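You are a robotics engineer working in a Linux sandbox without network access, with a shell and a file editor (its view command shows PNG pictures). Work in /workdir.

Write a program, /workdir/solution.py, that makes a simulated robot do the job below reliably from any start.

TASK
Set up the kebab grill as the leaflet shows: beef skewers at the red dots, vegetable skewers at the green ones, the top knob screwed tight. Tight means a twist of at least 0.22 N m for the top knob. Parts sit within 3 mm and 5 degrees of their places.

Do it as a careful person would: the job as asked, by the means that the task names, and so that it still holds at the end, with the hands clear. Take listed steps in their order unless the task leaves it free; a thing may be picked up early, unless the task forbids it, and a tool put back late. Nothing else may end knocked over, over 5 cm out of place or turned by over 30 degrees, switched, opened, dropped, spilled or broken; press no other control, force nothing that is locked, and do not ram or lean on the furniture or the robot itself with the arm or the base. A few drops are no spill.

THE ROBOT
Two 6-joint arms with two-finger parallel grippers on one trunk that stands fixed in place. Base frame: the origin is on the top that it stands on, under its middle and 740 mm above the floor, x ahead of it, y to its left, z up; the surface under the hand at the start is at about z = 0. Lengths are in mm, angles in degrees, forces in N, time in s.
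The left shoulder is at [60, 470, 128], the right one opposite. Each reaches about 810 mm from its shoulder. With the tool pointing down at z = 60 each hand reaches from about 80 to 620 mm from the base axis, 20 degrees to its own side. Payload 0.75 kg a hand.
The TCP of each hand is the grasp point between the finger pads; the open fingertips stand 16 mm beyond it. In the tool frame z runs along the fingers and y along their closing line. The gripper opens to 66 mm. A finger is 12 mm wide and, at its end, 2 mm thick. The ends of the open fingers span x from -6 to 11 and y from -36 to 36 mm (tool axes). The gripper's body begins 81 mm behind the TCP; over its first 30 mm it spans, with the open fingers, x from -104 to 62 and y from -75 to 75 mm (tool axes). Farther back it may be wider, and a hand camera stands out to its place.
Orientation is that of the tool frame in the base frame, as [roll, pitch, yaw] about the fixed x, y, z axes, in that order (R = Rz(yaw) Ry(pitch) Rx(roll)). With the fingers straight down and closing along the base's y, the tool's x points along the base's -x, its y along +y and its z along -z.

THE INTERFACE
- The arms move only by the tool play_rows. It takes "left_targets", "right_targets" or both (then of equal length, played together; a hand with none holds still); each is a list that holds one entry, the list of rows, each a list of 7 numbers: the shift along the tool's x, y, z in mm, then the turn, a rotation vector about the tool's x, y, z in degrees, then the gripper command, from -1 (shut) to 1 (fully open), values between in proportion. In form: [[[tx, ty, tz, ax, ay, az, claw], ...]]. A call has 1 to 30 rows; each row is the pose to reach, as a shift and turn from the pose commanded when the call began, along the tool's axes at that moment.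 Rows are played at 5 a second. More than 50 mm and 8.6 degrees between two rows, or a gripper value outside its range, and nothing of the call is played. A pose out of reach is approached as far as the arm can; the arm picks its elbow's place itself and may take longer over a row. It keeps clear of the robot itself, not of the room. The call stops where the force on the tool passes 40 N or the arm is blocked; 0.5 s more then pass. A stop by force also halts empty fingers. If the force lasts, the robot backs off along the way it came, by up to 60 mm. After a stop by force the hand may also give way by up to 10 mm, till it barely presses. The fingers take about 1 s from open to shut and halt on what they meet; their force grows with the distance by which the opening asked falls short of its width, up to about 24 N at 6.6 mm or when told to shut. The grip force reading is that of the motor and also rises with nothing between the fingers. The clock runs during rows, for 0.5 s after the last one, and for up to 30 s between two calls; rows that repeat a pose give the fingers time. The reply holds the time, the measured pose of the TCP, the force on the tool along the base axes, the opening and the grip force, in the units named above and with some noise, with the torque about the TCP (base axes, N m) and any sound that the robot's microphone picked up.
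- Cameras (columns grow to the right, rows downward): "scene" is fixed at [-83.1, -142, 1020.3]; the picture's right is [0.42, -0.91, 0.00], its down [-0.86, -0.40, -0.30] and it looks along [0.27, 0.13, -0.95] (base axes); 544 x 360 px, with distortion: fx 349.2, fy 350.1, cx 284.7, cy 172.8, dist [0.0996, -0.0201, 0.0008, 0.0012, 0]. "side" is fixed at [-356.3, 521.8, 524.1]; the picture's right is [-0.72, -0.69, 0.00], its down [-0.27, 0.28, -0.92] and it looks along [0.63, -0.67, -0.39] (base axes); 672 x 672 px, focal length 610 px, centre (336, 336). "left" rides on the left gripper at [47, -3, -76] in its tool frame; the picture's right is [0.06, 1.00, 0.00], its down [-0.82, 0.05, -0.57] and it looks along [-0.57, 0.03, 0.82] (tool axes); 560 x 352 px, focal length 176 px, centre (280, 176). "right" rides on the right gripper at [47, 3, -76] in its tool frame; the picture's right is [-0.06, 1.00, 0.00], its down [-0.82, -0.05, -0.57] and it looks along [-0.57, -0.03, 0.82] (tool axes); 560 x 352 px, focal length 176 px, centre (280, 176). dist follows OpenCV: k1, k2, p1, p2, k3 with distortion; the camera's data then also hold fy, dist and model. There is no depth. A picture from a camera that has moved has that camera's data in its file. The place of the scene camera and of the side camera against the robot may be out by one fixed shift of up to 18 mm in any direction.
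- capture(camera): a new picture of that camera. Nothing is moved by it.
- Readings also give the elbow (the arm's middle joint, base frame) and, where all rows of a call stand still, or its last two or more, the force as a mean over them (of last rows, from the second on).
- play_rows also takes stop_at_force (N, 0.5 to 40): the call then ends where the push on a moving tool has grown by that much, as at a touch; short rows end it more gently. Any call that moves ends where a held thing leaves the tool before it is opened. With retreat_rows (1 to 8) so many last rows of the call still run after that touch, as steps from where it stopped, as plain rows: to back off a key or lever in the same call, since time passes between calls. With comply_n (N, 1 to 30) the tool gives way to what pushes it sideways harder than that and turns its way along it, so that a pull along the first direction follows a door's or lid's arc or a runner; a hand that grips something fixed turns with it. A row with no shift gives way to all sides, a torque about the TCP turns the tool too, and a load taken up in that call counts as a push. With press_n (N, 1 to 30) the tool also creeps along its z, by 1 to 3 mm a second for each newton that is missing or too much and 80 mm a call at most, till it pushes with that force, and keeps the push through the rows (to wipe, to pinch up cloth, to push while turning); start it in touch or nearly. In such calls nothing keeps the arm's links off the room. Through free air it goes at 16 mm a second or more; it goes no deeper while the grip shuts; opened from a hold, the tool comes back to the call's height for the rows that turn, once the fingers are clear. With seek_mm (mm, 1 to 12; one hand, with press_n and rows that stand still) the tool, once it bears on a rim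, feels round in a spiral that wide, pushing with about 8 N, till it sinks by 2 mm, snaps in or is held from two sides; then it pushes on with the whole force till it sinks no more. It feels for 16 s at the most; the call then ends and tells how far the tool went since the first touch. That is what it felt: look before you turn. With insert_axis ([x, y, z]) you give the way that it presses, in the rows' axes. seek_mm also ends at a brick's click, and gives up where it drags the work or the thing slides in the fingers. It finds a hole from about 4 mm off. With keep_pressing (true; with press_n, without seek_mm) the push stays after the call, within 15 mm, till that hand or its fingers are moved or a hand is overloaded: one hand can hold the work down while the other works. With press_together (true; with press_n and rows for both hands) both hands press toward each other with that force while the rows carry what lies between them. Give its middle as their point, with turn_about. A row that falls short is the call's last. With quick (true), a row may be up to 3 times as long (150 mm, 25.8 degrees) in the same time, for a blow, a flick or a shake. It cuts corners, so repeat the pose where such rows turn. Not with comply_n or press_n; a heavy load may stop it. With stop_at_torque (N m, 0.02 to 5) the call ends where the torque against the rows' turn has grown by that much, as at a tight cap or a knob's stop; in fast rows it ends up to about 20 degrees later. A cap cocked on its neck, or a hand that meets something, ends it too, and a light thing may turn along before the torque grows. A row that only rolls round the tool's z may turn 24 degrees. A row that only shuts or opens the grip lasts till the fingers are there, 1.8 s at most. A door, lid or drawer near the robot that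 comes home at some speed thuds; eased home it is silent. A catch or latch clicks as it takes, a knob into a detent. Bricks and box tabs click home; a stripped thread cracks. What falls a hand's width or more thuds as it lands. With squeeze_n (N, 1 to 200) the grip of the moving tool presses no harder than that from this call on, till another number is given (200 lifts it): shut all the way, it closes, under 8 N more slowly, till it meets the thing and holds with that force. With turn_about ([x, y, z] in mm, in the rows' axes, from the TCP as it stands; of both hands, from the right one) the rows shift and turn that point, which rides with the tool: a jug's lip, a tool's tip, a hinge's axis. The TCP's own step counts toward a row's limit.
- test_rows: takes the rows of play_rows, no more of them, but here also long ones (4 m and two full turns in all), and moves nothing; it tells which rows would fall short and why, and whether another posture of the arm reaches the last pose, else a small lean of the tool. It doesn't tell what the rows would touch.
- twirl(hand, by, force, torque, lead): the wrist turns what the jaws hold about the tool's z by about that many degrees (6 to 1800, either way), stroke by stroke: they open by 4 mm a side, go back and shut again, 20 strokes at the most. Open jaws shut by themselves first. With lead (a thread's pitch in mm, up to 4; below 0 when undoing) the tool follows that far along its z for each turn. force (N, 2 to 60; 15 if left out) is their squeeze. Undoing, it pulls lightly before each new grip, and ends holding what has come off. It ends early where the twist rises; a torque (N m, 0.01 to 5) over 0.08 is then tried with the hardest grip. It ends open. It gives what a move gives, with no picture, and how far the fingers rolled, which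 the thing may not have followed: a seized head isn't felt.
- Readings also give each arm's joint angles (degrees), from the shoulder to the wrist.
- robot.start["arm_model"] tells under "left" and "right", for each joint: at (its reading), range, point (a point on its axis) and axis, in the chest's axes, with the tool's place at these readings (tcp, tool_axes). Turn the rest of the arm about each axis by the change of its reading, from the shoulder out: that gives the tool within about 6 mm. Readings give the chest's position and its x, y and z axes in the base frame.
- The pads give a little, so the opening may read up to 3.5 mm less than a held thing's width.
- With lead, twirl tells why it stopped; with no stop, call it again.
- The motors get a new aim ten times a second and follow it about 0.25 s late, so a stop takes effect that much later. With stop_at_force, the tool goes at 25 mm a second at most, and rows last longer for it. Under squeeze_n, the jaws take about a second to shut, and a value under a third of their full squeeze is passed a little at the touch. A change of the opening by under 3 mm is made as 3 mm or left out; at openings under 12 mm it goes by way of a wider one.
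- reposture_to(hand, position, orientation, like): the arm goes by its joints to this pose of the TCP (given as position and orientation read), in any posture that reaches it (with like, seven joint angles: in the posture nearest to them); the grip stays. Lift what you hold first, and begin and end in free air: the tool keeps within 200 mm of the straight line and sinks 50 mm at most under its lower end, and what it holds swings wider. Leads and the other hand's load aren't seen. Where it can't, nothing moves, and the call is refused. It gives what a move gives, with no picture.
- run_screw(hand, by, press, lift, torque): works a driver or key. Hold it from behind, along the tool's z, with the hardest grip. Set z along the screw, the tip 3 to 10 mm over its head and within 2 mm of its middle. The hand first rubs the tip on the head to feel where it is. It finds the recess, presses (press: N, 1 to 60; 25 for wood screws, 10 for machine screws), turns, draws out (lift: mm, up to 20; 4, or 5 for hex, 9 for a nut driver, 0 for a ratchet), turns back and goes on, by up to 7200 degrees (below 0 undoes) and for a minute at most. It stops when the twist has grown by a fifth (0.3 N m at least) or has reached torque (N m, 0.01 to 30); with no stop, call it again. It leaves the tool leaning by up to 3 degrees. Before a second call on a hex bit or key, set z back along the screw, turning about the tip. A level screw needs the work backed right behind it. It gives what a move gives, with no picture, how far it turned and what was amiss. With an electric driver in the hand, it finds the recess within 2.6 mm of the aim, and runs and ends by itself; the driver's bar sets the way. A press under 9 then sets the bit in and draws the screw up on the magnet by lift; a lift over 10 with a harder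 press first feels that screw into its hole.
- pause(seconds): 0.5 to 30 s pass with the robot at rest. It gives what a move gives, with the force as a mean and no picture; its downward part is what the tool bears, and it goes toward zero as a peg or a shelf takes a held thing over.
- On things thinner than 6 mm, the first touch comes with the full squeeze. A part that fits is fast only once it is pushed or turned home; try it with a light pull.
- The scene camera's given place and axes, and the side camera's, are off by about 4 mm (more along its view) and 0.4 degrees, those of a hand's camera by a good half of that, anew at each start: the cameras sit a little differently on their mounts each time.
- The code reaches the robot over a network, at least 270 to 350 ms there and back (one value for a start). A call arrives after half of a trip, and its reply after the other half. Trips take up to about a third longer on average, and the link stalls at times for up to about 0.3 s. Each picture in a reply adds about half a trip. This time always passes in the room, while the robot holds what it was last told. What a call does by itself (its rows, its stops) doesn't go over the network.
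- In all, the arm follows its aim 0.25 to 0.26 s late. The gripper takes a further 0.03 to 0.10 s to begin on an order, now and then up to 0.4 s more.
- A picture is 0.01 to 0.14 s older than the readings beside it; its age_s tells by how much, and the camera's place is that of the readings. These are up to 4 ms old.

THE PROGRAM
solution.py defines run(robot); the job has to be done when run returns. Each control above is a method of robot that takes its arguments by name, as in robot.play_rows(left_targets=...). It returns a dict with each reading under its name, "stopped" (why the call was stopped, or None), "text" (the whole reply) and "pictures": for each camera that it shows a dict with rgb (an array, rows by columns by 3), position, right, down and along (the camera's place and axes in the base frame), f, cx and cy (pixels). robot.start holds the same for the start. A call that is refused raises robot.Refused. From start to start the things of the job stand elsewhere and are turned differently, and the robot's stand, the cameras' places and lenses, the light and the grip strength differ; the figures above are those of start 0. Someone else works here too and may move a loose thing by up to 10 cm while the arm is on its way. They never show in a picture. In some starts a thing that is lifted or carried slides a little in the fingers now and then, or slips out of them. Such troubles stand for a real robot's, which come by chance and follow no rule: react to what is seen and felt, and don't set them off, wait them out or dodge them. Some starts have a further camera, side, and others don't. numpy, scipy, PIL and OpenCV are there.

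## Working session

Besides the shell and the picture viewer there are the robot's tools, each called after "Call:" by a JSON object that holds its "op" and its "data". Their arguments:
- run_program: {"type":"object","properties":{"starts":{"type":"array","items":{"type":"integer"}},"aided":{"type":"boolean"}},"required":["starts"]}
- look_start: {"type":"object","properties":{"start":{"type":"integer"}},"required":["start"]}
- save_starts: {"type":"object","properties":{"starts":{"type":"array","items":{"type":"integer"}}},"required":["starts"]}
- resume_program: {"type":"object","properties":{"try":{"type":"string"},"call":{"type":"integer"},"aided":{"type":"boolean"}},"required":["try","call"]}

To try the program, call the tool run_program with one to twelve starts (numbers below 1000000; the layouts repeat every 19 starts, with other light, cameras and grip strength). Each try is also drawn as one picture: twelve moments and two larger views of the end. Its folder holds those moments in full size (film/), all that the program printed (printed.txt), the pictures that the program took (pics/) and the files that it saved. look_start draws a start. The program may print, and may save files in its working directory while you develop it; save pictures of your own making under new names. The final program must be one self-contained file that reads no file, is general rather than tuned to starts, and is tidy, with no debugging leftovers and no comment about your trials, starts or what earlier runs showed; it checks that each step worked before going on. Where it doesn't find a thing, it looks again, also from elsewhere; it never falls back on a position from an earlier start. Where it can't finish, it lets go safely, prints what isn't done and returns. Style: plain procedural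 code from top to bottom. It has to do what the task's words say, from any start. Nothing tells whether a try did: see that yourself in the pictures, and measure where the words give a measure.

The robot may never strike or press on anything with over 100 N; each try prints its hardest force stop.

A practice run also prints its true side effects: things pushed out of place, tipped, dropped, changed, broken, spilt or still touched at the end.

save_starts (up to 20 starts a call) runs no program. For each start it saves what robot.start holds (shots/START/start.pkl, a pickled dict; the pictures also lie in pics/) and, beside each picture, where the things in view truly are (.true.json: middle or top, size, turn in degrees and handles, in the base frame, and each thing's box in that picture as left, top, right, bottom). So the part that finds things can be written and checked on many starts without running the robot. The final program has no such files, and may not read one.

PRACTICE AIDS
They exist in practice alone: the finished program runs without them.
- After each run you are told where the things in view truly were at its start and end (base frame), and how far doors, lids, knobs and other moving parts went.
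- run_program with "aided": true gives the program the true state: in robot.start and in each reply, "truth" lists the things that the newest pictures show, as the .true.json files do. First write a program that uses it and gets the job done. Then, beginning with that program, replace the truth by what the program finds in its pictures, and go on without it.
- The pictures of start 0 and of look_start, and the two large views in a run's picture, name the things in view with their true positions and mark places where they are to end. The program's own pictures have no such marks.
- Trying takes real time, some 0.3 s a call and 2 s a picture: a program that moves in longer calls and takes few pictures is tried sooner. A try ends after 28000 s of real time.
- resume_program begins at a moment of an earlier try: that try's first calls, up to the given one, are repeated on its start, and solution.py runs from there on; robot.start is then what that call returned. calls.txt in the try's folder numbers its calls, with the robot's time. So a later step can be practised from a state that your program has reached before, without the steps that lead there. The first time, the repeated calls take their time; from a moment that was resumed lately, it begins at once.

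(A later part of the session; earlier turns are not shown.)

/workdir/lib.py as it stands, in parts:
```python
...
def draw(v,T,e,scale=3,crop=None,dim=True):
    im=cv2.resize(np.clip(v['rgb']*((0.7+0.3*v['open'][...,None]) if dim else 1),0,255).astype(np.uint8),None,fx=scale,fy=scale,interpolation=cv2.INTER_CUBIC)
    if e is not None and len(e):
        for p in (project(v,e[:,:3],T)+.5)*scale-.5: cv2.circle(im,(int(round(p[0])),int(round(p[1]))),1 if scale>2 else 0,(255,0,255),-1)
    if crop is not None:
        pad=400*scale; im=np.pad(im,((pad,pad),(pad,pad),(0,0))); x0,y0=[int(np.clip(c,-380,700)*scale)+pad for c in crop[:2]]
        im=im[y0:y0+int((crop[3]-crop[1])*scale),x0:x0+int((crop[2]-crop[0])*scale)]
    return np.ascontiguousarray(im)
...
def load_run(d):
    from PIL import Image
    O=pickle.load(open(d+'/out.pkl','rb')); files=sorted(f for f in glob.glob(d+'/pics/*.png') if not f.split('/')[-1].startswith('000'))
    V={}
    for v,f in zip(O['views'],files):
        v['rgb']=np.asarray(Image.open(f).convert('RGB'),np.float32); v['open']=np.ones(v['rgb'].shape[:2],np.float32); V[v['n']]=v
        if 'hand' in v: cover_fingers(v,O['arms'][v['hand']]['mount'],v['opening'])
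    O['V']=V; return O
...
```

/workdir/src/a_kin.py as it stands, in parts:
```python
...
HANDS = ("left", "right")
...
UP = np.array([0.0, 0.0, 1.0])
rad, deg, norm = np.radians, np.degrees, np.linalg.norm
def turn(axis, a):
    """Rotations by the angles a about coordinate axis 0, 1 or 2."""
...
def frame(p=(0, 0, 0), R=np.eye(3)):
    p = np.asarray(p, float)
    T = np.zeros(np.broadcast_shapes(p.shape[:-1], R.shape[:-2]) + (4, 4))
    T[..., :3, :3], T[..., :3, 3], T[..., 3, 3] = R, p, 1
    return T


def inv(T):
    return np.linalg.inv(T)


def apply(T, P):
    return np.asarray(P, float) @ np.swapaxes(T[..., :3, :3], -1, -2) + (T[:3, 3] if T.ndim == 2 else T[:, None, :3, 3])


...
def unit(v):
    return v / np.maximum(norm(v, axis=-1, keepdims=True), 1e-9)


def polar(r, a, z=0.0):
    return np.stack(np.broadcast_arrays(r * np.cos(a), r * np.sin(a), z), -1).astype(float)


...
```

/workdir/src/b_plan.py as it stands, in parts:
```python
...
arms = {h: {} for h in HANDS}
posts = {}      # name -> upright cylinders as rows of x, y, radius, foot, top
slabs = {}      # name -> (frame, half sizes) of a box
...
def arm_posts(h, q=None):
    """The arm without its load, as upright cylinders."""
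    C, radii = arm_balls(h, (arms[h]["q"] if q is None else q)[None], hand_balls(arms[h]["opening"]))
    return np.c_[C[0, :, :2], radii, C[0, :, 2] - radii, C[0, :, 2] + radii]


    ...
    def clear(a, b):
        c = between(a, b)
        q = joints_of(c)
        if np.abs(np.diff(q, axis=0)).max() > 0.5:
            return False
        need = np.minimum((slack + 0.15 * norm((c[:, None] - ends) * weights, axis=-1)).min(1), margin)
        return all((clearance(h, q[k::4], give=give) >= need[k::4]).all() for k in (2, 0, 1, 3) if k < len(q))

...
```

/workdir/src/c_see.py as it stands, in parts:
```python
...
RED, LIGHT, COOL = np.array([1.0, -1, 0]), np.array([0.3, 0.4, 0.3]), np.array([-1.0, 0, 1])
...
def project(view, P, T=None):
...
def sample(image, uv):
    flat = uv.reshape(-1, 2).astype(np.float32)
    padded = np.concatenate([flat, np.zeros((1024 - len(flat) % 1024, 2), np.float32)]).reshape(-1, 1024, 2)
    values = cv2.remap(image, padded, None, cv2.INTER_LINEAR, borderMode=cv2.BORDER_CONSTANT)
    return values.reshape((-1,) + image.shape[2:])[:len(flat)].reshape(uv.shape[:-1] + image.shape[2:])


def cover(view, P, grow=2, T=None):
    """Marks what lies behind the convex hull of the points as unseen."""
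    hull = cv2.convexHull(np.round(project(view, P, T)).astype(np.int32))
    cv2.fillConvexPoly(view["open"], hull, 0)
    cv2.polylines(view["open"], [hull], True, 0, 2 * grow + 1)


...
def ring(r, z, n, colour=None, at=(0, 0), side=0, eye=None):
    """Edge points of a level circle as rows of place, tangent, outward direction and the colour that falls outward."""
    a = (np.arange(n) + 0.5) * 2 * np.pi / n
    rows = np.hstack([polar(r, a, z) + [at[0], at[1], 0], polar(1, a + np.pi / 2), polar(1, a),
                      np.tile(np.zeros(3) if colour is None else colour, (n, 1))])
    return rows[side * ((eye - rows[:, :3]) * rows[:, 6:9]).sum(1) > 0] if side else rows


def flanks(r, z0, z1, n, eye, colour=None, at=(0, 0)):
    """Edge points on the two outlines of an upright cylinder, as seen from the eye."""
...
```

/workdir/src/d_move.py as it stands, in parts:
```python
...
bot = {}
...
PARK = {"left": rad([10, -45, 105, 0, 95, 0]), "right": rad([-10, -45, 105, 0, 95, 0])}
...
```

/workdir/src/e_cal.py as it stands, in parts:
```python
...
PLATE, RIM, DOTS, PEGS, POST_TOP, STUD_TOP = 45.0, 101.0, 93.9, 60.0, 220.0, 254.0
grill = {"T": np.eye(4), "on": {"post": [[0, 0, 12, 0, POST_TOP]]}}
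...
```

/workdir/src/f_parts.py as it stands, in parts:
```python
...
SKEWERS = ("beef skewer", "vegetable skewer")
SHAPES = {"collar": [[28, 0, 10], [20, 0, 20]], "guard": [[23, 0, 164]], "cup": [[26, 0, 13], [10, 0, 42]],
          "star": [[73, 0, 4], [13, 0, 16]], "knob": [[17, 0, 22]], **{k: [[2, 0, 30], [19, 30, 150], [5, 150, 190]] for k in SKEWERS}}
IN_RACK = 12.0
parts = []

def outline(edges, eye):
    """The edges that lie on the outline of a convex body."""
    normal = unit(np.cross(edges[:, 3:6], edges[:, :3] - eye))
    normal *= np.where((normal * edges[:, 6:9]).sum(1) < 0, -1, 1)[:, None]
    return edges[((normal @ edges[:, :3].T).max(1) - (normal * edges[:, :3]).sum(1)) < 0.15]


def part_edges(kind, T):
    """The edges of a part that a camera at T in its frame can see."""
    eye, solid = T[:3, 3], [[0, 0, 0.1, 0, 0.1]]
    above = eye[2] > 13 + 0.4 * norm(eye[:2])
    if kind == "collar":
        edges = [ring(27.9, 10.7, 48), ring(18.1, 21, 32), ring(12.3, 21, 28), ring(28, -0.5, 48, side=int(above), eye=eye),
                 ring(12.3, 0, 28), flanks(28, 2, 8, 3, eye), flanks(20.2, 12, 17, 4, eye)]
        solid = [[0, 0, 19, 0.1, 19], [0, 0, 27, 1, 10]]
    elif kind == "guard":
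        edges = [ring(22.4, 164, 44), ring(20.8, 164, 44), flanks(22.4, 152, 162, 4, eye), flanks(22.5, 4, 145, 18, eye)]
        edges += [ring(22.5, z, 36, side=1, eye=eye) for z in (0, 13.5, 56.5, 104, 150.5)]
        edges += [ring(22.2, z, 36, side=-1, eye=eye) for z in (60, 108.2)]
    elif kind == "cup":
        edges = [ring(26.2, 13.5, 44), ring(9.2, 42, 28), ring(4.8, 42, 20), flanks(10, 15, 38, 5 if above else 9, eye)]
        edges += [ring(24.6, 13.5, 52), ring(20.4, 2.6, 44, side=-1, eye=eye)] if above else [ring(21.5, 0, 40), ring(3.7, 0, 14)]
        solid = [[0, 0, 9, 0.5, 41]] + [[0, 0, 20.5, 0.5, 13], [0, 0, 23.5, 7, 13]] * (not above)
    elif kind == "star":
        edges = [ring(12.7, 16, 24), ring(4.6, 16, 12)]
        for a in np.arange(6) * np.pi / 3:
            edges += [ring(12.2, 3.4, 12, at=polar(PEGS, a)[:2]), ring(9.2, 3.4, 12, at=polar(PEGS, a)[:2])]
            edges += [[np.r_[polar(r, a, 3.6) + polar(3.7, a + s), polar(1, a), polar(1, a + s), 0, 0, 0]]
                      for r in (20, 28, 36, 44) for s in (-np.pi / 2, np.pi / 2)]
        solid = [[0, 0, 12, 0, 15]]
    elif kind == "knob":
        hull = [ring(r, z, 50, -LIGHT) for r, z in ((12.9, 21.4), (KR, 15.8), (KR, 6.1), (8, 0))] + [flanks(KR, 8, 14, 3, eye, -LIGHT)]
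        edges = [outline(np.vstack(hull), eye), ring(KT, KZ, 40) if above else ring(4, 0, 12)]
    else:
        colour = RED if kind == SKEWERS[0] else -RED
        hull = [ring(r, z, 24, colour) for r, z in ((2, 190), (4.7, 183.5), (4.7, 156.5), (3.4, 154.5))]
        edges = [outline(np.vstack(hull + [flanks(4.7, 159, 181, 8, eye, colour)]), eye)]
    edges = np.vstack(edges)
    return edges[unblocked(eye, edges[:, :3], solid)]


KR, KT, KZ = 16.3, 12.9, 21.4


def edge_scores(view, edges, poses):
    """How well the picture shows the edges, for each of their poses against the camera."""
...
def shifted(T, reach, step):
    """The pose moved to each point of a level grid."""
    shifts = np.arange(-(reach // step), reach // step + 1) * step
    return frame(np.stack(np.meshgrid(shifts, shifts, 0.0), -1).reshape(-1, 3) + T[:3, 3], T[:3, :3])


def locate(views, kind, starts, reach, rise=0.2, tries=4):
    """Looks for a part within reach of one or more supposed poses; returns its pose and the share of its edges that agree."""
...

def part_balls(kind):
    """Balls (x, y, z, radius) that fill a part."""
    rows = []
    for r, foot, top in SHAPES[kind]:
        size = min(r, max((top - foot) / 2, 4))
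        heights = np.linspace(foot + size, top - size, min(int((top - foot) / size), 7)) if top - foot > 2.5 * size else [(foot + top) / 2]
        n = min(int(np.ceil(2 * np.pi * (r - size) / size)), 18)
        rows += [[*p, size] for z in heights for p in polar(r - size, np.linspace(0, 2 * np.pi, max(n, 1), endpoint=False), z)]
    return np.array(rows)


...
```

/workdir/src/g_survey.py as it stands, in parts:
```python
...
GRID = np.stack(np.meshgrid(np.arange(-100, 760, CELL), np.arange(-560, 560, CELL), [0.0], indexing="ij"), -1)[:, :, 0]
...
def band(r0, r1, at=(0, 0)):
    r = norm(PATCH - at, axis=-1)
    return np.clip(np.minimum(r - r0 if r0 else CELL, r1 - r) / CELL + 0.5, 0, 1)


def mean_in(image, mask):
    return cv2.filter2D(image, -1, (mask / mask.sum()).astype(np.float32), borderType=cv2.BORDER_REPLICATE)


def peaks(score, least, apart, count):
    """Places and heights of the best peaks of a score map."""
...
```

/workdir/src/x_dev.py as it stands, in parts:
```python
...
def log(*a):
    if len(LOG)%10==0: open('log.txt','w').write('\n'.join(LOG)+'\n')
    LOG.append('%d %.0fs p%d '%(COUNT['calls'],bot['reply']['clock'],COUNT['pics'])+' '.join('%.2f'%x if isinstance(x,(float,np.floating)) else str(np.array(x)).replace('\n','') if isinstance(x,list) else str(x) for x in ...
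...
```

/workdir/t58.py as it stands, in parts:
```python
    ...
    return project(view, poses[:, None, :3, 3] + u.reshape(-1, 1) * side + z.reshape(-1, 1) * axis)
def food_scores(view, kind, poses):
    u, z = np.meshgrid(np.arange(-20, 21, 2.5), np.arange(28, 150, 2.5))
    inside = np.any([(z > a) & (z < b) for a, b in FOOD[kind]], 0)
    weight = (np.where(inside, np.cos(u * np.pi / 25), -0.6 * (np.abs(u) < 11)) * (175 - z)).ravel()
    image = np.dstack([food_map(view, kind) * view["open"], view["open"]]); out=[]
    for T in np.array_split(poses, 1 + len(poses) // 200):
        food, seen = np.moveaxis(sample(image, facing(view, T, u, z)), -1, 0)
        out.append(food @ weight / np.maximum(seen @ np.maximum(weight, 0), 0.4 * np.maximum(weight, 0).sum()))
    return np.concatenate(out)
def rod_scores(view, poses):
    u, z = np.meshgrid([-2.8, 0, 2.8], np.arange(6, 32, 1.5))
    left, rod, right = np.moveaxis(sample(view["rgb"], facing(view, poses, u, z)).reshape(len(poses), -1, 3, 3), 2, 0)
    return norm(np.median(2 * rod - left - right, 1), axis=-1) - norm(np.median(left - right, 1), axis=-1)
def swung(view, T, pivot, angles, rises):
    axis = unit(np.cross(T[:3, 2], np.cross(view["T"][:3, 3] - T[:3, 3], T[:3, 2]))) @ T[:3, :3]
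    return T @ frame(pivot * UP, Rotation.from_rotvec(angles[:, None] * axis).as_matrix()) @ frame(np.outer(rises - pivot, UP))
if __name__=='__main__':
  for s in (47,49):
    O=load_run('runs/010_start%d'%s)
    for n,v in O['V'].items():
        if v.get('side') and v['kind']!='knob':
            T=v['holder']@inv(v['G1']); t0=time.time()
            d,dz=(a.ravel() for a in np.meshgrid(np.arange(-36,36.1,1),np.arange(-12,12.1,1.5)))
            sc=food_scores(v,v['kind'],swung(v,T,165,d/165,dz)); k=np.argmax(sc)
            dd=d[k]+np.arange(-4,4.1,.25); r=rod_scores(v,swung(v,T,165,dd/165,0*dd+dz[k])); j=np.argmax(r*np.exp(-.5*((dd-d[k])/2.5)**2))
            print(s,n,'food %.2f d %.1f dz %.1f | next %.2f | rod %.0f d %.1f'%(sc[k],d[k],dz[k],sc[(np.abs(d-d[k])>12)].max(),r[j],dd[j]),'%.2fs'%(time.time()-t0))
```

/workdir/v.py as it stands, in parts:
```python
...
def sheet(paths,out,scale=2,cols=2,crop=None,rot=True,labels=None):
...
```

```bash
cd /workdir && python - <<'EOF'
s=open('src/f_parts.py').read()
s=s.replace('''KR, KT, KZ = 16.3, 12.9, 21.4


''','').replace('''        hull = [ring(r, z, 50, -LIGHT) for r, z in ((12.9, 21.4), (KR, 15.8), (KR, 6.1), (8, 0))] + [flanks(KR, 8, 14, 3, eye, -LIGHT)]
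        edges = [outline(np.vstack(hull), eye), ring(KT, KZ, 40) if above else ring(4, 0, 12)]
''','''        hull = [ring(r, z, 50, -LIGHT) for r, z in ((13.2, 21.4), (16.3, 15.8), (16.3, 6.1), (8, 0))]
        edges = [outline(np.vstack(hull + [flanks(16.3, 8, 14, 3, eye, -LIGHT)]), eye)]
        edges += [ring(13.2, 21.4, 40)] if above else [ring(4, 0, 16), ring(8, 0, 16)] if eye[2] < -40 else []
''')
s=s.replace('''def part_balls(kind):''','''def food_scores(view, kind, poses):
    """How well the red or green pieces in the picture suit a skewer at each of the poses."""
    u, z = np.meshgrid(np.arange(-20, 21, 2.5), np.arange(28, 150, 2.5))
    inside = np.any([(z > a) & (z < b) for a, b in PIECES[kind]], 0)
    weight = (np.where(inside, np.cos(u * np.pi / 25), -0.6 * (np.abs(u) < 11)) * (175 - z)).ravel()
    image, scores = np.dstack([food_map(view, kind), view["open"]]), []
    for T in np.array_split(poses, 1 + len(poses) // 200):
        food, seen = np.moveaxis(sample(image, beside(view, T, u, z)), -1, 0)
        scores.append(food @ weight / np.maximum(seen @ np.maximum(weight, 0), 0.4 * np.maximum(weight, 0).sum()))
    return np.concatenate(scores)


def food_map(view, kind):
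    r, g, b = np.moveaxis(np.log(view["rgb"] + 6), -1, 0)
    tint = np.minimum(r - g, r - 2 * g + b) if kind == SKEWERS[0] else 1.5 * np.minimum(g - r, g - b)
    return np.clip((tint - 0.15) / 0.3, 0, 1) * view["open"]


def beside(view, poses, u, z):
    """Picture places of points beside the axes of the poses, in planes that face the camera."""
    axis = poses[:, None, :3, 2]
    side = unit(np.cross(axis, view["T"][:3, 3] - poses[:, None, :3, 3]))
    return project(view, poses[:, None, :3, 3] + u.reshape(-1, 1) * side + z.reshape(-1, 1) * axis)


def rod_scores(view, poses):
    """How well the bare end of a skewer stands out at each of the poses."""
    u, z = np.meshgrid([-2.8, 0, 2.8], np.arange(6, 32, 1.5))
    left, rod, right = np.moveaxis(sample(view["rgb"], beside(view, poses, u, z)).reshape(len(poses), -1, 3, 3), 2, 0)
    return norm(np.median(2 * rod - left - right, 1), axis=-1) - norm(np.median(left - right, 1), axis=-1)


def part_balls(kind):''')
s=s.replace('''IN_RACK = 12.0
''','''PIECES = {SKEWERS[0]: ((40, 62), (69, 91), (98, 120), (127, 149)), SKEWERS[1]: ((40, 58), (76, 99), (116, 140))}
IN_RACK = 12.0
''')
open('src/f_parts.py','w').write(s)
EOF
cat > src/g_zlost.py <<'EOF'


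# ---------------------------------------------------------------- looking for a part that is lost

# tilts at which a part can come to rest, each with the height of its foot's middle
RESTS = {"collar": ((0, 0), (180, 21), (90, 28), (30, 14)), "guard": ((0, 0), (90, 22.5)), "star": ((0, 0),),
         "cup": ((0, 0), (118, 29.4), (75, 21), (180, 42), (22, 8)), "knob": ((0, 0), (180, 21.4), (90, 16.5)),
         **{k: ((90, 13), (75, 3), (105, 54)) for k in SKEWERS}}


def hide_known(view):
    """Marks the things whose places are known as unseen in a picture."""
    for x, y, r, foot, top in np.vstack([*posts.values(), *[arm_posts(h) for h in HANDS if h != view.get("hand")]]):
        P = np.vstack([polar(1.05 * r + 2, np.arange(12) * np.pi / 6, z) for z in np.linspace(foot, top, 4)]) + [x, y, 0]
        P = P[apply(inv(view["T"]), P)[:, 2] > 20]
        if len(P):
            cover(view, P, 1)
    T, half = slabs["leaflet"]
    P = apply(T, half * np.array([[-0.9, y, z] for y in np.linspace(-1, 1, 7) for z in np.linspace(-1, 1, 7)]))
    P = P[apply(inv(view["T"]), P)[:, 2] > 20]
    if len(P):
        cover(view, P, 1)


def strange_places(view, kind, count):
    """Places where the picture shows something that may be a lost part of that kind."""
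    view = dict(view, open=view["open"].copy())
    hide_known(view)
    logs = cv2.GaussianBlur(np.log(view["rgb"] + 20), (0, 0), 0.8)
    busy = np.clip(norm(np.dstack([cv2.Sobel(logs, -1, 1, 0), cv2.Sobel(logs, -1, 0, 1)]), axis=-1) / 1.2 - 0.15, 0, 1)
    busy = food_map(view, kind) if kind in SKEWERS else busy
    if "hand" not in view:
        change = logs - cv2.GaussianBlur(np.log(bot["scene"]["rgb"] + 20), (0, 0), 0.8)
        busy = busy * np.clip(cv2.dilate(norm(change - np.median(change, (0, 1)), axis=-1), np.ones((3, 3))) / 0.15 - 0.5, 0, 1)
    size = max(SHAPES[kind][0][0], SHAPES[kind][-1][2] / 2.5)
    busy = mean_in(sample(np.float32(busy * view["open"]), project(view, GRID + 15 * UP)), band(0, size) + band(0, 0.6 * size))
    busy[(GRID[..., 0] < -60) | (GRID[..., 0] > 660) | (np.abs(GRID[..., 1]) > 500)] = 0
    return peaks(busy * size / 25, 0.05, 1.8 * size, count)


def search(view, kind, at):
    """Looks for a part that has come to rest in any way about a place; returns its pose and the share of its edges that agree."""
    floor = grill["T"][2, 3] + PLATE * (norm((at - grill["T"][:3, 3])[:2]) < RIM - 5)
    length = SHAPES[kind][-1][2]
    yaws = rad(np.arange(0, 180, 3) if kind == "guard" else np.arange(0, 360, 6 if kind in SKEWERS else 12))
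    starts = np.array([frame([at[0], at[1], floor], turn(2, yaw)) @ frame([-length / 2 * np.sin(rad(tilt)), 0, z], turn(1, rad(tilt)))
                       for tilt, z in RESTS[kind] for yaw in (yaws if tilt % 180 else [0])])
    if kind not in SKEWERS:
        return locate([view], kind, starts, 45 if kind == "guard" else 26, tries=10)
    poses = np.vstack([shifted(T, 24, 4) for T in starts])
    score = food_scores(view, kind, poses)
    return locate([view], kind, poses[np.argsort(-score)[:12]], 12, tries=8) if score.max() > 0.4 else (starts[0], 0.0)
EOF
cat > t68.py <<'EOF'
exec(open('lib.py').read())
import re
ims=[];labs=[]
for s in (38,39,40,41,43,46,56):
    d='runs/010_start%d'%s; O=load_run(d); S=pickle.loads(O['states'][min(O['states'])])
    for D,k in ((arms,'arms'),(posts,'posts'),(slabs,'slabs'),(grill,'grill')): D.clear(); D.update(S[k])
    n0=S['count']['pics']; sc=[v for n,v in O['V'].items() if 'hand' not in v and n<=n0][-1]; bot['scene']=sc
    for h in HANDS: arms[h]['q']=PARK[h]
    for l in open(d+'/log.txt'):
        w=l.split()
        if len(w)<5: continue
        if w[3]=='DROP': name=re.search(r'DROP (\D+\d)',l).group(1); kind=name[:-2]; posts.pop(name,None)
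        if w[3]=='lies':
            at=np.array(re.search(r'\[(.*)\]',l).group(1).split(),float); n=int(w[2][1:]); v=O['V'][n]; v['T']=sc['T']
            f=strange_places(v,kind,4); out='%d p%d %-6s'%(s,n,kind[:6])+' scene '+' '.join('%.0f(%.2f)'%(norm((p-at)[:2]),x) for p,x in f)
            for m in (n+1,n+2):
                u=O['V'].get(m)
                if not u or not u.get('fallen'): continue
                g=strange_places(u,kind,3); out+=' | '+' '.join('%.0f(%.2f)'%(norm((p-at)[:2]),x) for p,x in g)
                if m==n+1 and f:
                    t0=time.time(); T,sh=search(u,kind,f[0][0]); c=apply(T,[0,0,SHAPES[kind][-1][2]/2])
                    out+=' => %.2f tilt %.0f off %s %.0fs'%(sh,deg(np.arccos(T[2,2])),np.round(c-at),time.time()-t0)
                    C=inv(T)@u['T']; uv=project(u,c); r=(35 if kind in('cup','knob','collar') else 110)*176/norm(C[:3,3])
                    ims.append(cv2.resize(draw(u,C,part_edges(kind,C),4,(uv[0]-r,uv[1]-r,uv[0]+r,uv[1]+r),False),(220,220),interpolation=cv2.INTER_AREA)); labs.append('%d p%d %.2f'%(s,m,sh))
            print(out,flush=True)
            posts[name]=np.array([[*at[:2],95 if kind in SKEWERS+('guard','star') else 35,0,50]])
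sheet(ims,'view/a.png',1,8,rot=False,labels=labs)
EOF
python t68.py
```

```text
38 p21 cup    scene 45(0.07) | 703(0.58) 642(0.50) 677(0.37) => 0.42 tilt 73 off [-12.  -2.   7.] 6s | 724(0.72) 680(0.62) 55(0.39)
38 p27 beef s scene 21(0.30) | 17(0.46) 213(0.13) => 1.00 tilt 94 off [ 3. -3.  3.] 4s | 16(0.42) 224(0.24)
38 p32 knob   scene 117(0.35) 190(0.21) 202(0.20) 137(0.14) | 54(0.07) 189(0.06) 82(0.06) => 0.86 tilt 90 off [  48. -120.   15.] 1s | 119(0.30) 139(0.21) 212(0.18)
38 p37 cup    scene 10(0.67) 38(0.34) 106(0.34) 168(0.20) | 8(0.41) 170(0.14) 103(0.12) => 0.46 tilt 73 off [2. 4. 5.] 4s | 726(0.95) 773(0.67) 820(0.55)
38 p42 collar scene 360(0.34) 414(0.20) 406(0.11) 444(0.08)
38 p48 guard  scene 54(1.05) 319(0.27) 71(0.08) 428(0.07) | 27(0.90) 301(0.14) 139(0.05) => 0.30 tilt 90 off [ 73. -75.  -6.] 17s | 776(1.52) 491(1.36) 687(1.11)
38 p53 cup    scene 141(0.75) 346(0.06) 109(0.05) | 136(0.41) 55(0.06) => 0.39 tilt 116 off [  65. -128.    1.] 2s | 649(1.04) 608(1.00) 574(0.95)
39 p21 cup    scene 12(0.40) 86(0.16) 37(0.14) | 559(0.65) 9(0.47) 533(0.31) => 0.82 tilt 119 off [ 5. -2. -1.] 2s | 547(0.90) 466(0.64) 384(0.59)
39 p27 beef s scene 2(0.24) | 22(0.38) => 1.00 tilt 102 off [ 4. -6. 11.] 4s | 12(0.17)
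39 p33 cup    scene 14(0.62) 734(0.24) 35(0.23) 39(0.11) | 746(0.78) 727(0.70) 789(0.64) => 0.75 tilt 118 off [ 4. -1. -2.] 4s | 14(0.50) 360(0.42) 395(0.41)
39 p38 collar scene 472(0.31) 480(0.23) 260(0.10) 100(0.05) | 9(0.46) 335(0.24) 409(0.08) => 0.00 tilt 0 off [-258. -396.   -1.] 0s | 518(0.90) 451(0.87) 476(0.84)
39 p47 cup    scene 9(0.77) 477(0.24) 42(0.17) 41(0.14) | 457(0.79) 4(0.44) 530(0.26) => 0.48 tilt 117 off [ 2. 20. -1.] 3s | 6(0.53) 436(0.49) 45(0.19)
40 p21 cup    scene 15(0.68) 34(0.13) 611(0.11) 385(0.10) | 2(0.47) 429(0.43) 388(0.42) => 0.71 tilt 76 off [ 3. -2.  1.] 5s | 544(1.01) 494(0.93) 588(0.91)
40 p27 beef s scene 5(0.47) 299(0.17) 370(0.09) | 304(1.66) 387(0.59) 6(0.51) => 1.00 tilt 96 off [ 3. -7.  9.] 4s | 311(1.56) 12(0.43) 408(0.39)
40 p34 cup    scene 14(0.76) 167(0.65) 398(0.25) 578(0.23) | 166(0.33) 11(0.28) 402(0.19) => 0.77 tilt 119 off [ 0. -1.  3.] 5s | 454(0.51) 25(0.33) 169(0.28)
40 p39 collar scene 10(0.84) 336(0.25) 634(0.18) 602(0.12) | 3(0.49) 325(0.35) 53(0.11) => 0.93 tilt 33 off [ 0. -3.  4.] 1s | 5(0.49) 47(0.25) 54(0.08)
40 p49 cup    scene 12(0.71) 194(0.26) 785(0.25) 785(0.17) | 6(0.43) 253(0.28) 207(0.20) => 0.74 tilt 118 off [1. 1. 2.] 5s | 659(0.85) 173(0.35) 32(0.28)
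41 p21 cup    scene 7(0.77) 41(0.33) 45(0.09) 327(0.08) | 346(0.57) 258(0.52) 191(0.50) => 0.77 tilt 118 off [-2. -2.  3.] 5s | 412(0.91) 467(0.89) 437(0.84)
41 p27 beef s scene 7(0.40)
41 p30 knob   scene 527(0.61) 558(0.49) 102(0.48) 336(0.39) | 78(0.30) 218(0.26) 223(0.25) => 0.00 tilt 0 off [290. 440.  14.] 0s | 267(0.30) 295(0.29) 243(0.22)
41 p35 cup    scene 97(0.79) 339(0.79) 386(0.64) 28(0.31) | 161(0.44) 223(0.41) 263(0.39) => 0.74 tilt 117 off [-96.  -9.   4.] 3s | 24(0.23) 204(0.15) 211(0.13)
41 p40 collar scene 5(0.85) 578(0.82) 651(0.81) 271(0.65) | 758(1.11) 707(1.03) 804(0.97) => 0.91 tilt 180 off [8. 4. 2.] 1s | 757(0.85) 609(0.84) 422(0.77)
41 p50 cup    scene 11(0.83) 523(0.79) 358(0.79) 124(0.65) | 11(0.39) 40(0.27) 48(0.06) => 0.65 tilt 119 off [4. 2. 5.] 3s | 467(0.98) 524(0.97) 581(0.85)
43 p26 beef s scene 3(0.39) | 9(0.53) => 0.93 tilt 97 off [ 6. -1.  8.] 3s | 11(0.46)
43 p35 collar scene 6(0.76) 89(0.39) 52(0.11) 56(0.10) | 18(0.32) 85(0.27) => 0.95 tilt 180 off [ 2.  0. -1.] 1s | 25(0.37) 90(0.24) 38(0.06)
43 p41 vegeta scene 28(0.12) | 24(0.32) => 1.00 tilt 95 off [3. 2. 4.] 3s | 26(0.31)
43 p46 guard  scene 34(0.92) 85(0.49) 200(0.21) 614(0.09) | 8(1.21) 524(0.45) 182(0.17) => 0.38 tilt 89 off [-24.  33.   0.] 52s | 639(1.50) 535(1.29) 7(1.22)
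43 p51 cup    scene 3(0.67) 104(0.39) 850(0.07) 50(0.06) | 2(0.37) 108(0.25) 45(0.08) => 0.73 tilt 118 off [ 1.  2. -2.] 3s | 92(0.26) 22(0.22) 26(0.09)
46 p21 cup    scene 11(0.51) 37(0.17) 750(0.06) 762(0.05) | 593(0.46) 7(0.45) 545(0.38) => 0.80 tilt 117 off [2. 2. 0.] 4s | 13(0.57) 628(0.45) 675(0.39)
46 p27 beef s scene 19(0.36) | 4(0.39) => 0.97 tilt 89 off [ 2. -0.  2.] 4s | 20(0.39) 118(0.05)
46 p32 knob   scene 63(0.47) 296(0.25) 252(0.15) 399(0.10) | 334(0.48) 222(0.48) 253(0.45) => 0.82 tilt 86 off [ 55. -28.  23.] 1s | 333(0.59) 265(0.58) 176(0.54)
46 p37 cup    scene 7(0.65) 253(0.50) 439(0.27) 45(0.16) | 606(0.43) 434(0.40) 5(0.40) => 0.63 tilt 118 off [-3. -0.  1.] 4s | 511(0.99) 479(0.86) 528(0.76)
46 p42 collar scene 6(0.74) 325(0.47) 439(0.26) 45(0.24) | 8(0.37) 559(0.28) 632(0.16) => 0.97 tilt 180 off [ 1.  3. -2.] 2s | 8(0.39) 166(0.24) 131(0.21)
46 p50 guard  scene 26(0.92) 92(0.39) 292(0.25) 336(0.15) | 667(1.47) 9(1.25) 594(0.65) => 0.90 tilt 90 off [-0.  4. -0.] 20s | 4(1.20) 221(0.75) 117(0.44)
46 p55 cup    scene 9(0.68) 602(0.51) 802(0.25) 44(0.21) | 6(0.35) 163(0.33) 222(0.23) => 0.79 tilt 119 off [ 4.  0. -1.] 3s | 223(0.53) 176(0.42) 20(0.37)
56 p24 beef s scene 8(0.35) | 2(0.48) => 0.94 tilt 88 off [-6.  1. -0.] 4s | 2(0.49)
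56 p29 knob   scene 46(0.52) 88(0.43) 53(0.18) 642(0.12) | 545(0.48) 43(0.46) 562(0.45) => 0.96 tilt 179 off [-42.  13.  15.] 1s | 402(0.61) 627(0.51) 645(0.42)
56 p34 cup    scene 11(0.70) 217(0.47) 114(0.40) 232(0.21) | 6(0.49) 111(0.25) 42(0.07) => 0.76 tilt 118 off [-6. -2. -1.] 4s | 18(0.52) 41(0.09) 126(0.05)
56 p39 collar scene 23(0.61) 436(0.50) 302(0.40) 64(0.19) | 359(0.52) 318(0.46) 251(0.36) => 0.83 tilt 179 off [-7. -1. -2.] 2s | 361(0.52) 318(0.43) 251(0.36)
56 p47 guard  scene 381(1.14) 17(0.67) 150(0.40) 488(0.34) | 13(0.90) 113(0.12) => 0.00 tilt 0 off [-72. 374.  59.] 2s | 34(0.87) 145(0.37) 288(0.20)
56 p52 cup    scene 803(0.88) 813(0.76) 9(0.72) 806(0.62) | 6(0.42) 145(0.15) 53(0.10) => 0.00 tilt 0 off [ 60. 801.   2.] 0s | 7(0.63) 168(0.34) 175(0.27)
```

View /workdir/view/a.png

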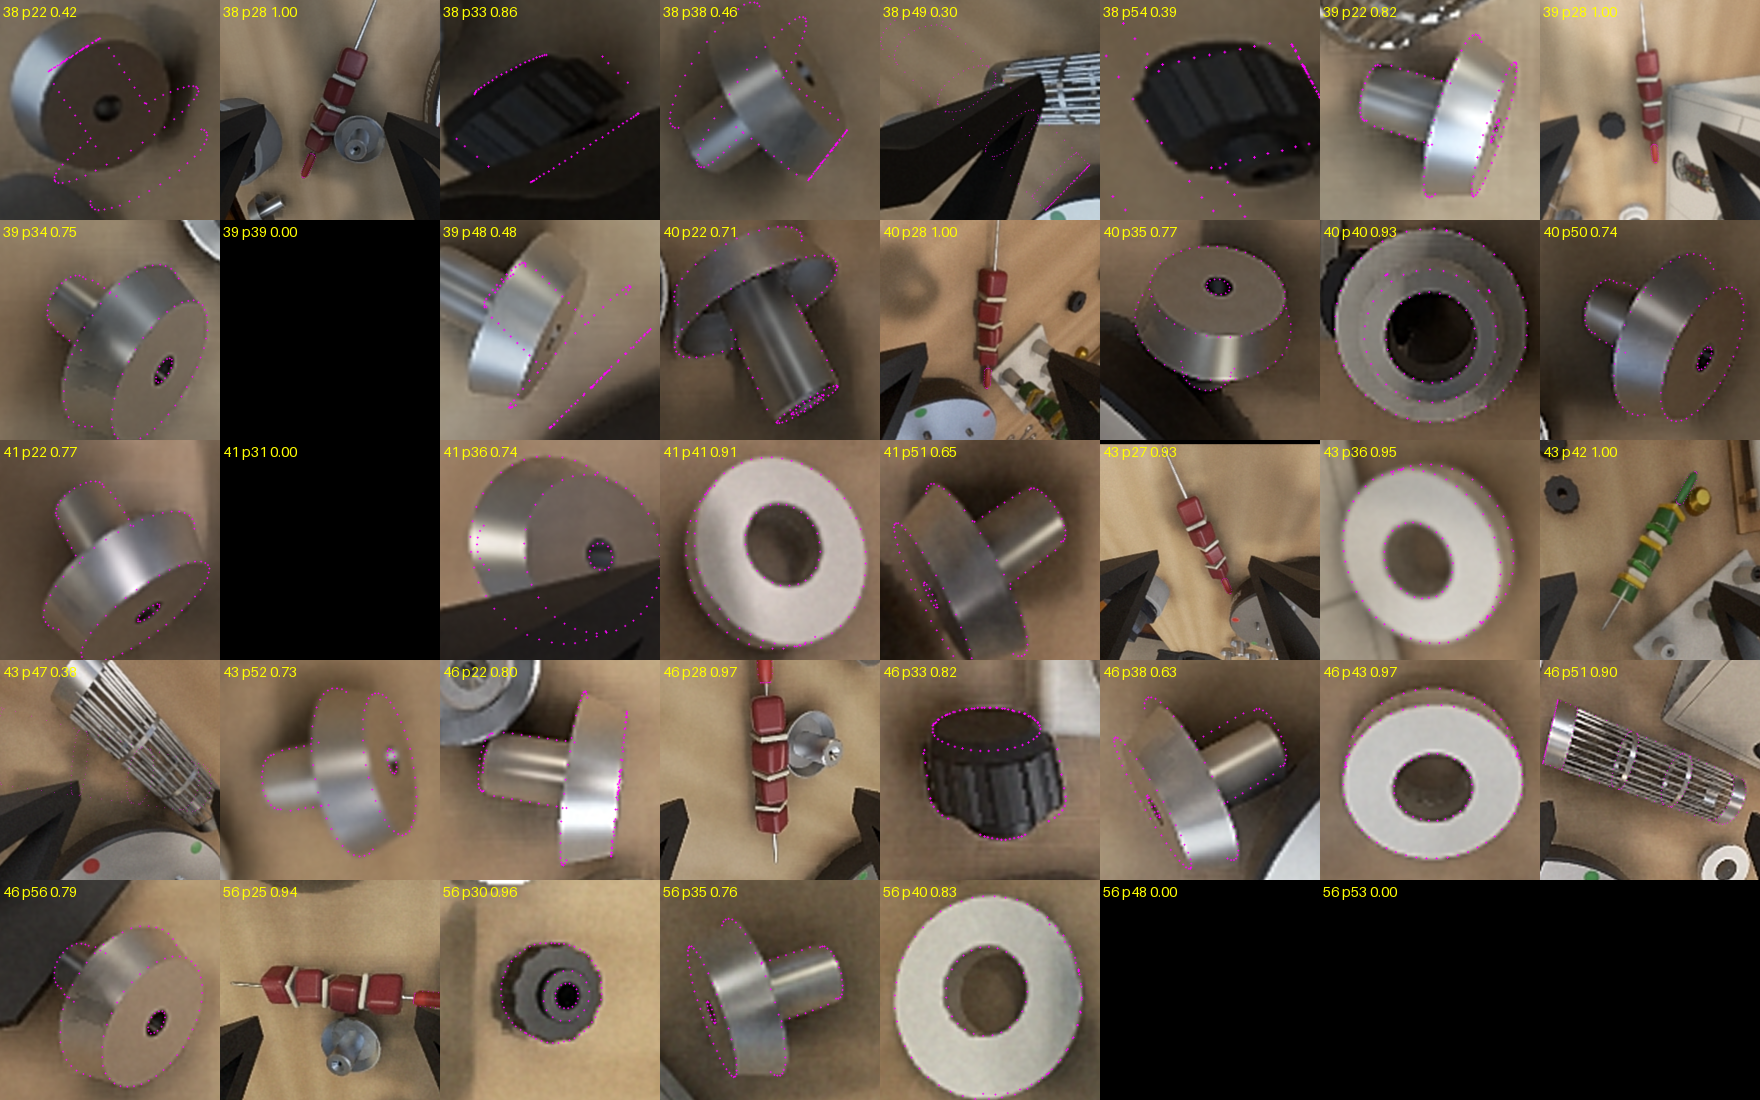

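```bash
cd /workdir && python - <<'EOF'
s=open('src/f_parts.py').read()
s=s.replace('''    elif kind == "guard":
        edges = [ring(22.4, 164, 44), ring(20.8, 164, 44), flanks(22.4, 152, 162, 4, eye), flanks(22.5, 4, 145, 18, eye)]
        edges += [ring(22.5, z, 36, side=1, eye=eye) for z in (0, 13.5, 56.5, 104, 150.5)]
        edges += [ring(22.2, z, 36, side=-1, eye=eye) for z in (60, 108.2)]
''','''    elif kind == "guard":
        edges = [flanks(22.4, 152, 162, 4, eye), flanks(22.5, 4, 145, 18, eye)]
        edges += [ring(22.5, z, 36, side=1, eye=eye) for z in (0, 13.5, 56.5, 104, 150.5)]
        if eye[2] > 164 + 0.2 * norm(eye[:2]):
            edges += [ring(22.4, 164, 44), ring(20.8, 164, 44)] + [ring(22.2, z, 36, side=-1, eye=eye) for z in (60, 108.2)]
        else:
            edges += [ring(22.5, z, 36, side=1, eye=eye) for z in (60, 107.5, 164)]
''')
open('src/f_parts.py','w').write(s)
EOF
cat > t69.py <<'EOF'
exec(open('lib.py').read())
ims=[];labs=[]
for s in (38,43,46,56):
    d='runs/010_start%d'%s; O=load_run(d)
    for n,v in O['V'].items():
        for t in O['truth'][n] or []:
            if v.get('fallen') and v['fallen'].split()[0] in t['name'] and t.get('tilt',0)>30 and 'skewer' in t['name']: print(s,n,t)
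        if v.get('fallen')=='guard':
            t=[t for t in O['truth'][n] if 'guard' in t['name']][0]; print(s,n,t)
            c=np.array(t['centre'],float)
            starts=np.array([frame([c[0],c[1],0],turn(2,y))@frame([-82,0,22.5],turn(1,np.pi/2)) for y in rad(np.arange(0,180,3))])
            T,sh=locate([v],'guard',starts,6,tries=10); C=inv(T)@v['T']
            print(sh,apply(T,[0,0,82])-c,edge_scores(v,part_edges('guard',C),(inv(v['T'])@T)[None]))
            ims.append(draw(v,C,part_edges('guard',C),2,None,False)); labs.append('%d p%d %.2f'%(s,n,sh))
sheet(ims,'view/a.png',.8,2,rot=False,labels=labs)
EOF
python t69.py
```

```text
38 28 {'name': 'beef skewer', 'centre': [124.0, 17.0, 13.0], 'size': [27.0, 26.0, 190.0], 'yaw': 145.0, 'tilt': 90, 'foot_top_z': [-5.0, 31.0]}
38 29 {'name': 'beef skewer', 'centre': [124.0, 17.0, 13.0], 'size': [27.0, 26.0, 190.0], 'yaw': 145.0, 'tilt': 90, 'foot_top_z': [-5.0, 31.0]}
38 49 {'name': 'heater guard', 'centre': [170.0, -102.0, 27.0], 'size': [46.0, 46.0, 164.0], 'yaw': 35.0, 'tilt': 87, 'foot_top_z': [-3.0, 57.0]}
0.664 [ 5.63  3.11 -5.28] [0.22]
38 50 {'name': 'heater guard', 'centre': [170.0, -102.0, 27.0], 'size': [46.0, 46.0, 164.0], 'yaw': 35.0, 'tilt': 87, 'foot_top_z': [-3.0, 57.0]}
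0.6296296296296297 [ 4.35  3.97 -2.32] [0.2]
43 27 {'name': 'beef skewer', 'centre': [138.0, 106.0, 13.0], 'size': [27.0, 26.0, 190.0], 'yaw': 19.0, 'tilt': 90, 'foot_top_z': [-5.0, 31.0]}
43 28 {'name': 'beef skewer', 'centre': [138.0, 106.0, 13.0], 'size': [27.0, 26.0, 190.0], 'yaw': 19.0, 'tilt': 90, 'foot_top_z': [-5.0, 31.0]}
43 42 {'name': 'vegetable skewer', 'centre': [319.0, 317.0, 13.0], 'size': [27.0, 26.0, 190.0], 'yaw': 137.0, 'tilt': 90, 'foot_top_z': [-4.0, 30.0]}
43 43 {'name': 'vegetable skewer', 'centre': [319.0, 317.0, 13.0], 'size': [27.0, 26.0, 190.0], 'yaw': 137.0, 'tilt': 90, 'foot_top_z': [-4.0, 30.0]}
43 47 {'name': 'heater guard', 'centre': [421.0, 40.0, 23.0], 'size': [46.0, 46.0, 164.0], 'yaw': 167.0, 'tilt': 90, 'foot_top_z': [-9.0, 55.0]}
0.7586206896551724 [1.92 0.54 0.36] [0.5]
43 48 {'name': 'heater guard', 'centre': [421.0, 40.0, 23.0], 'size': [46.0, 46.0, 164.0], 'yaw': 167.0, 'tilt': 90, 'foot_top_z': [-9.0, 55.0]}
0.7166666666666667 [0.56 2.88 0.73] [0.52]
46 28 {'name': 'beef skewer', 'centre': [129.0, -139.0, 13.0], 'size': [27.0, 26.0, 190.0], 'yaw': 122.0, 'tilt': 90, 'foot_top_z': [0.0, 26.0]}
46 29 {'name': 'beef skewer', 'centre': [129.0, -139.0, 13.0], 'size': [27.0, 26.0, 190.0], 'yaw': 122.0, 'tilt': 90, 'foot_top_z': [0.0, 26.0]}
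46 51 {'name': 'heater guard', 'centre': [436.0, 49.0, 23.0], 'size': [46.0, 46.0, 164.0], 'yaw': 1.0, 'tilt': 90, 'foot_top_z': [-3.0, 49.0]}
0.8277777777777777 [-0.16  4.09 -1.38] [0.56]
46 52 {'name': 'heater guard', 'centre': [436.0, 49.0, 23.0], 'size': [46.0, 46.0, 164.0], 'yaw': 1.0, 'tilt': 90, 'foot_top_z': [-3.0, 49.0]}
0.8313725490196079 [-0.35  2.93 -0.29] [0.42]
56 25 {'name': 'beef skewer', 'centre': [235.0, -155.0, 13.0], 'size': [27.0, 26.0, 190.0], 'yaw': -94.0, 'tilt': 90, 'foot_top_z': [-4.0, 30.0]}
56 26 {'name': 'beef skewer', 'centre': [235.0, -155.0, 13.0], 'size': [27.0, 26.0, 190.0], 'yaw': -94.0, 'tilt': 90, 'foot_top_z': [-4.0, 30.0]}
56 48 {'name': 'heater guard', 'centre': [492.0, -22.0, 23.0], 'size': [46.0, 46.0, 164.0], 'yaw': 14.0, 'tilt': 90, 'foot_top_z': [-8.0, 53.0]}
0.6867469879518072 [-5.12 -1.   -0.81] [0.54]
56 49 {'name': 'heater guard', 'centre': [492.0, -22.0, 23.0], 'size': [46.0, 46.0, 164.0], 'yaw': 14.0, 'tilt': 90, 'foot_top_z': [-8.0, 53.0]}
0.7625 [-5.74 -0.87 -0.63] [0.47]
```

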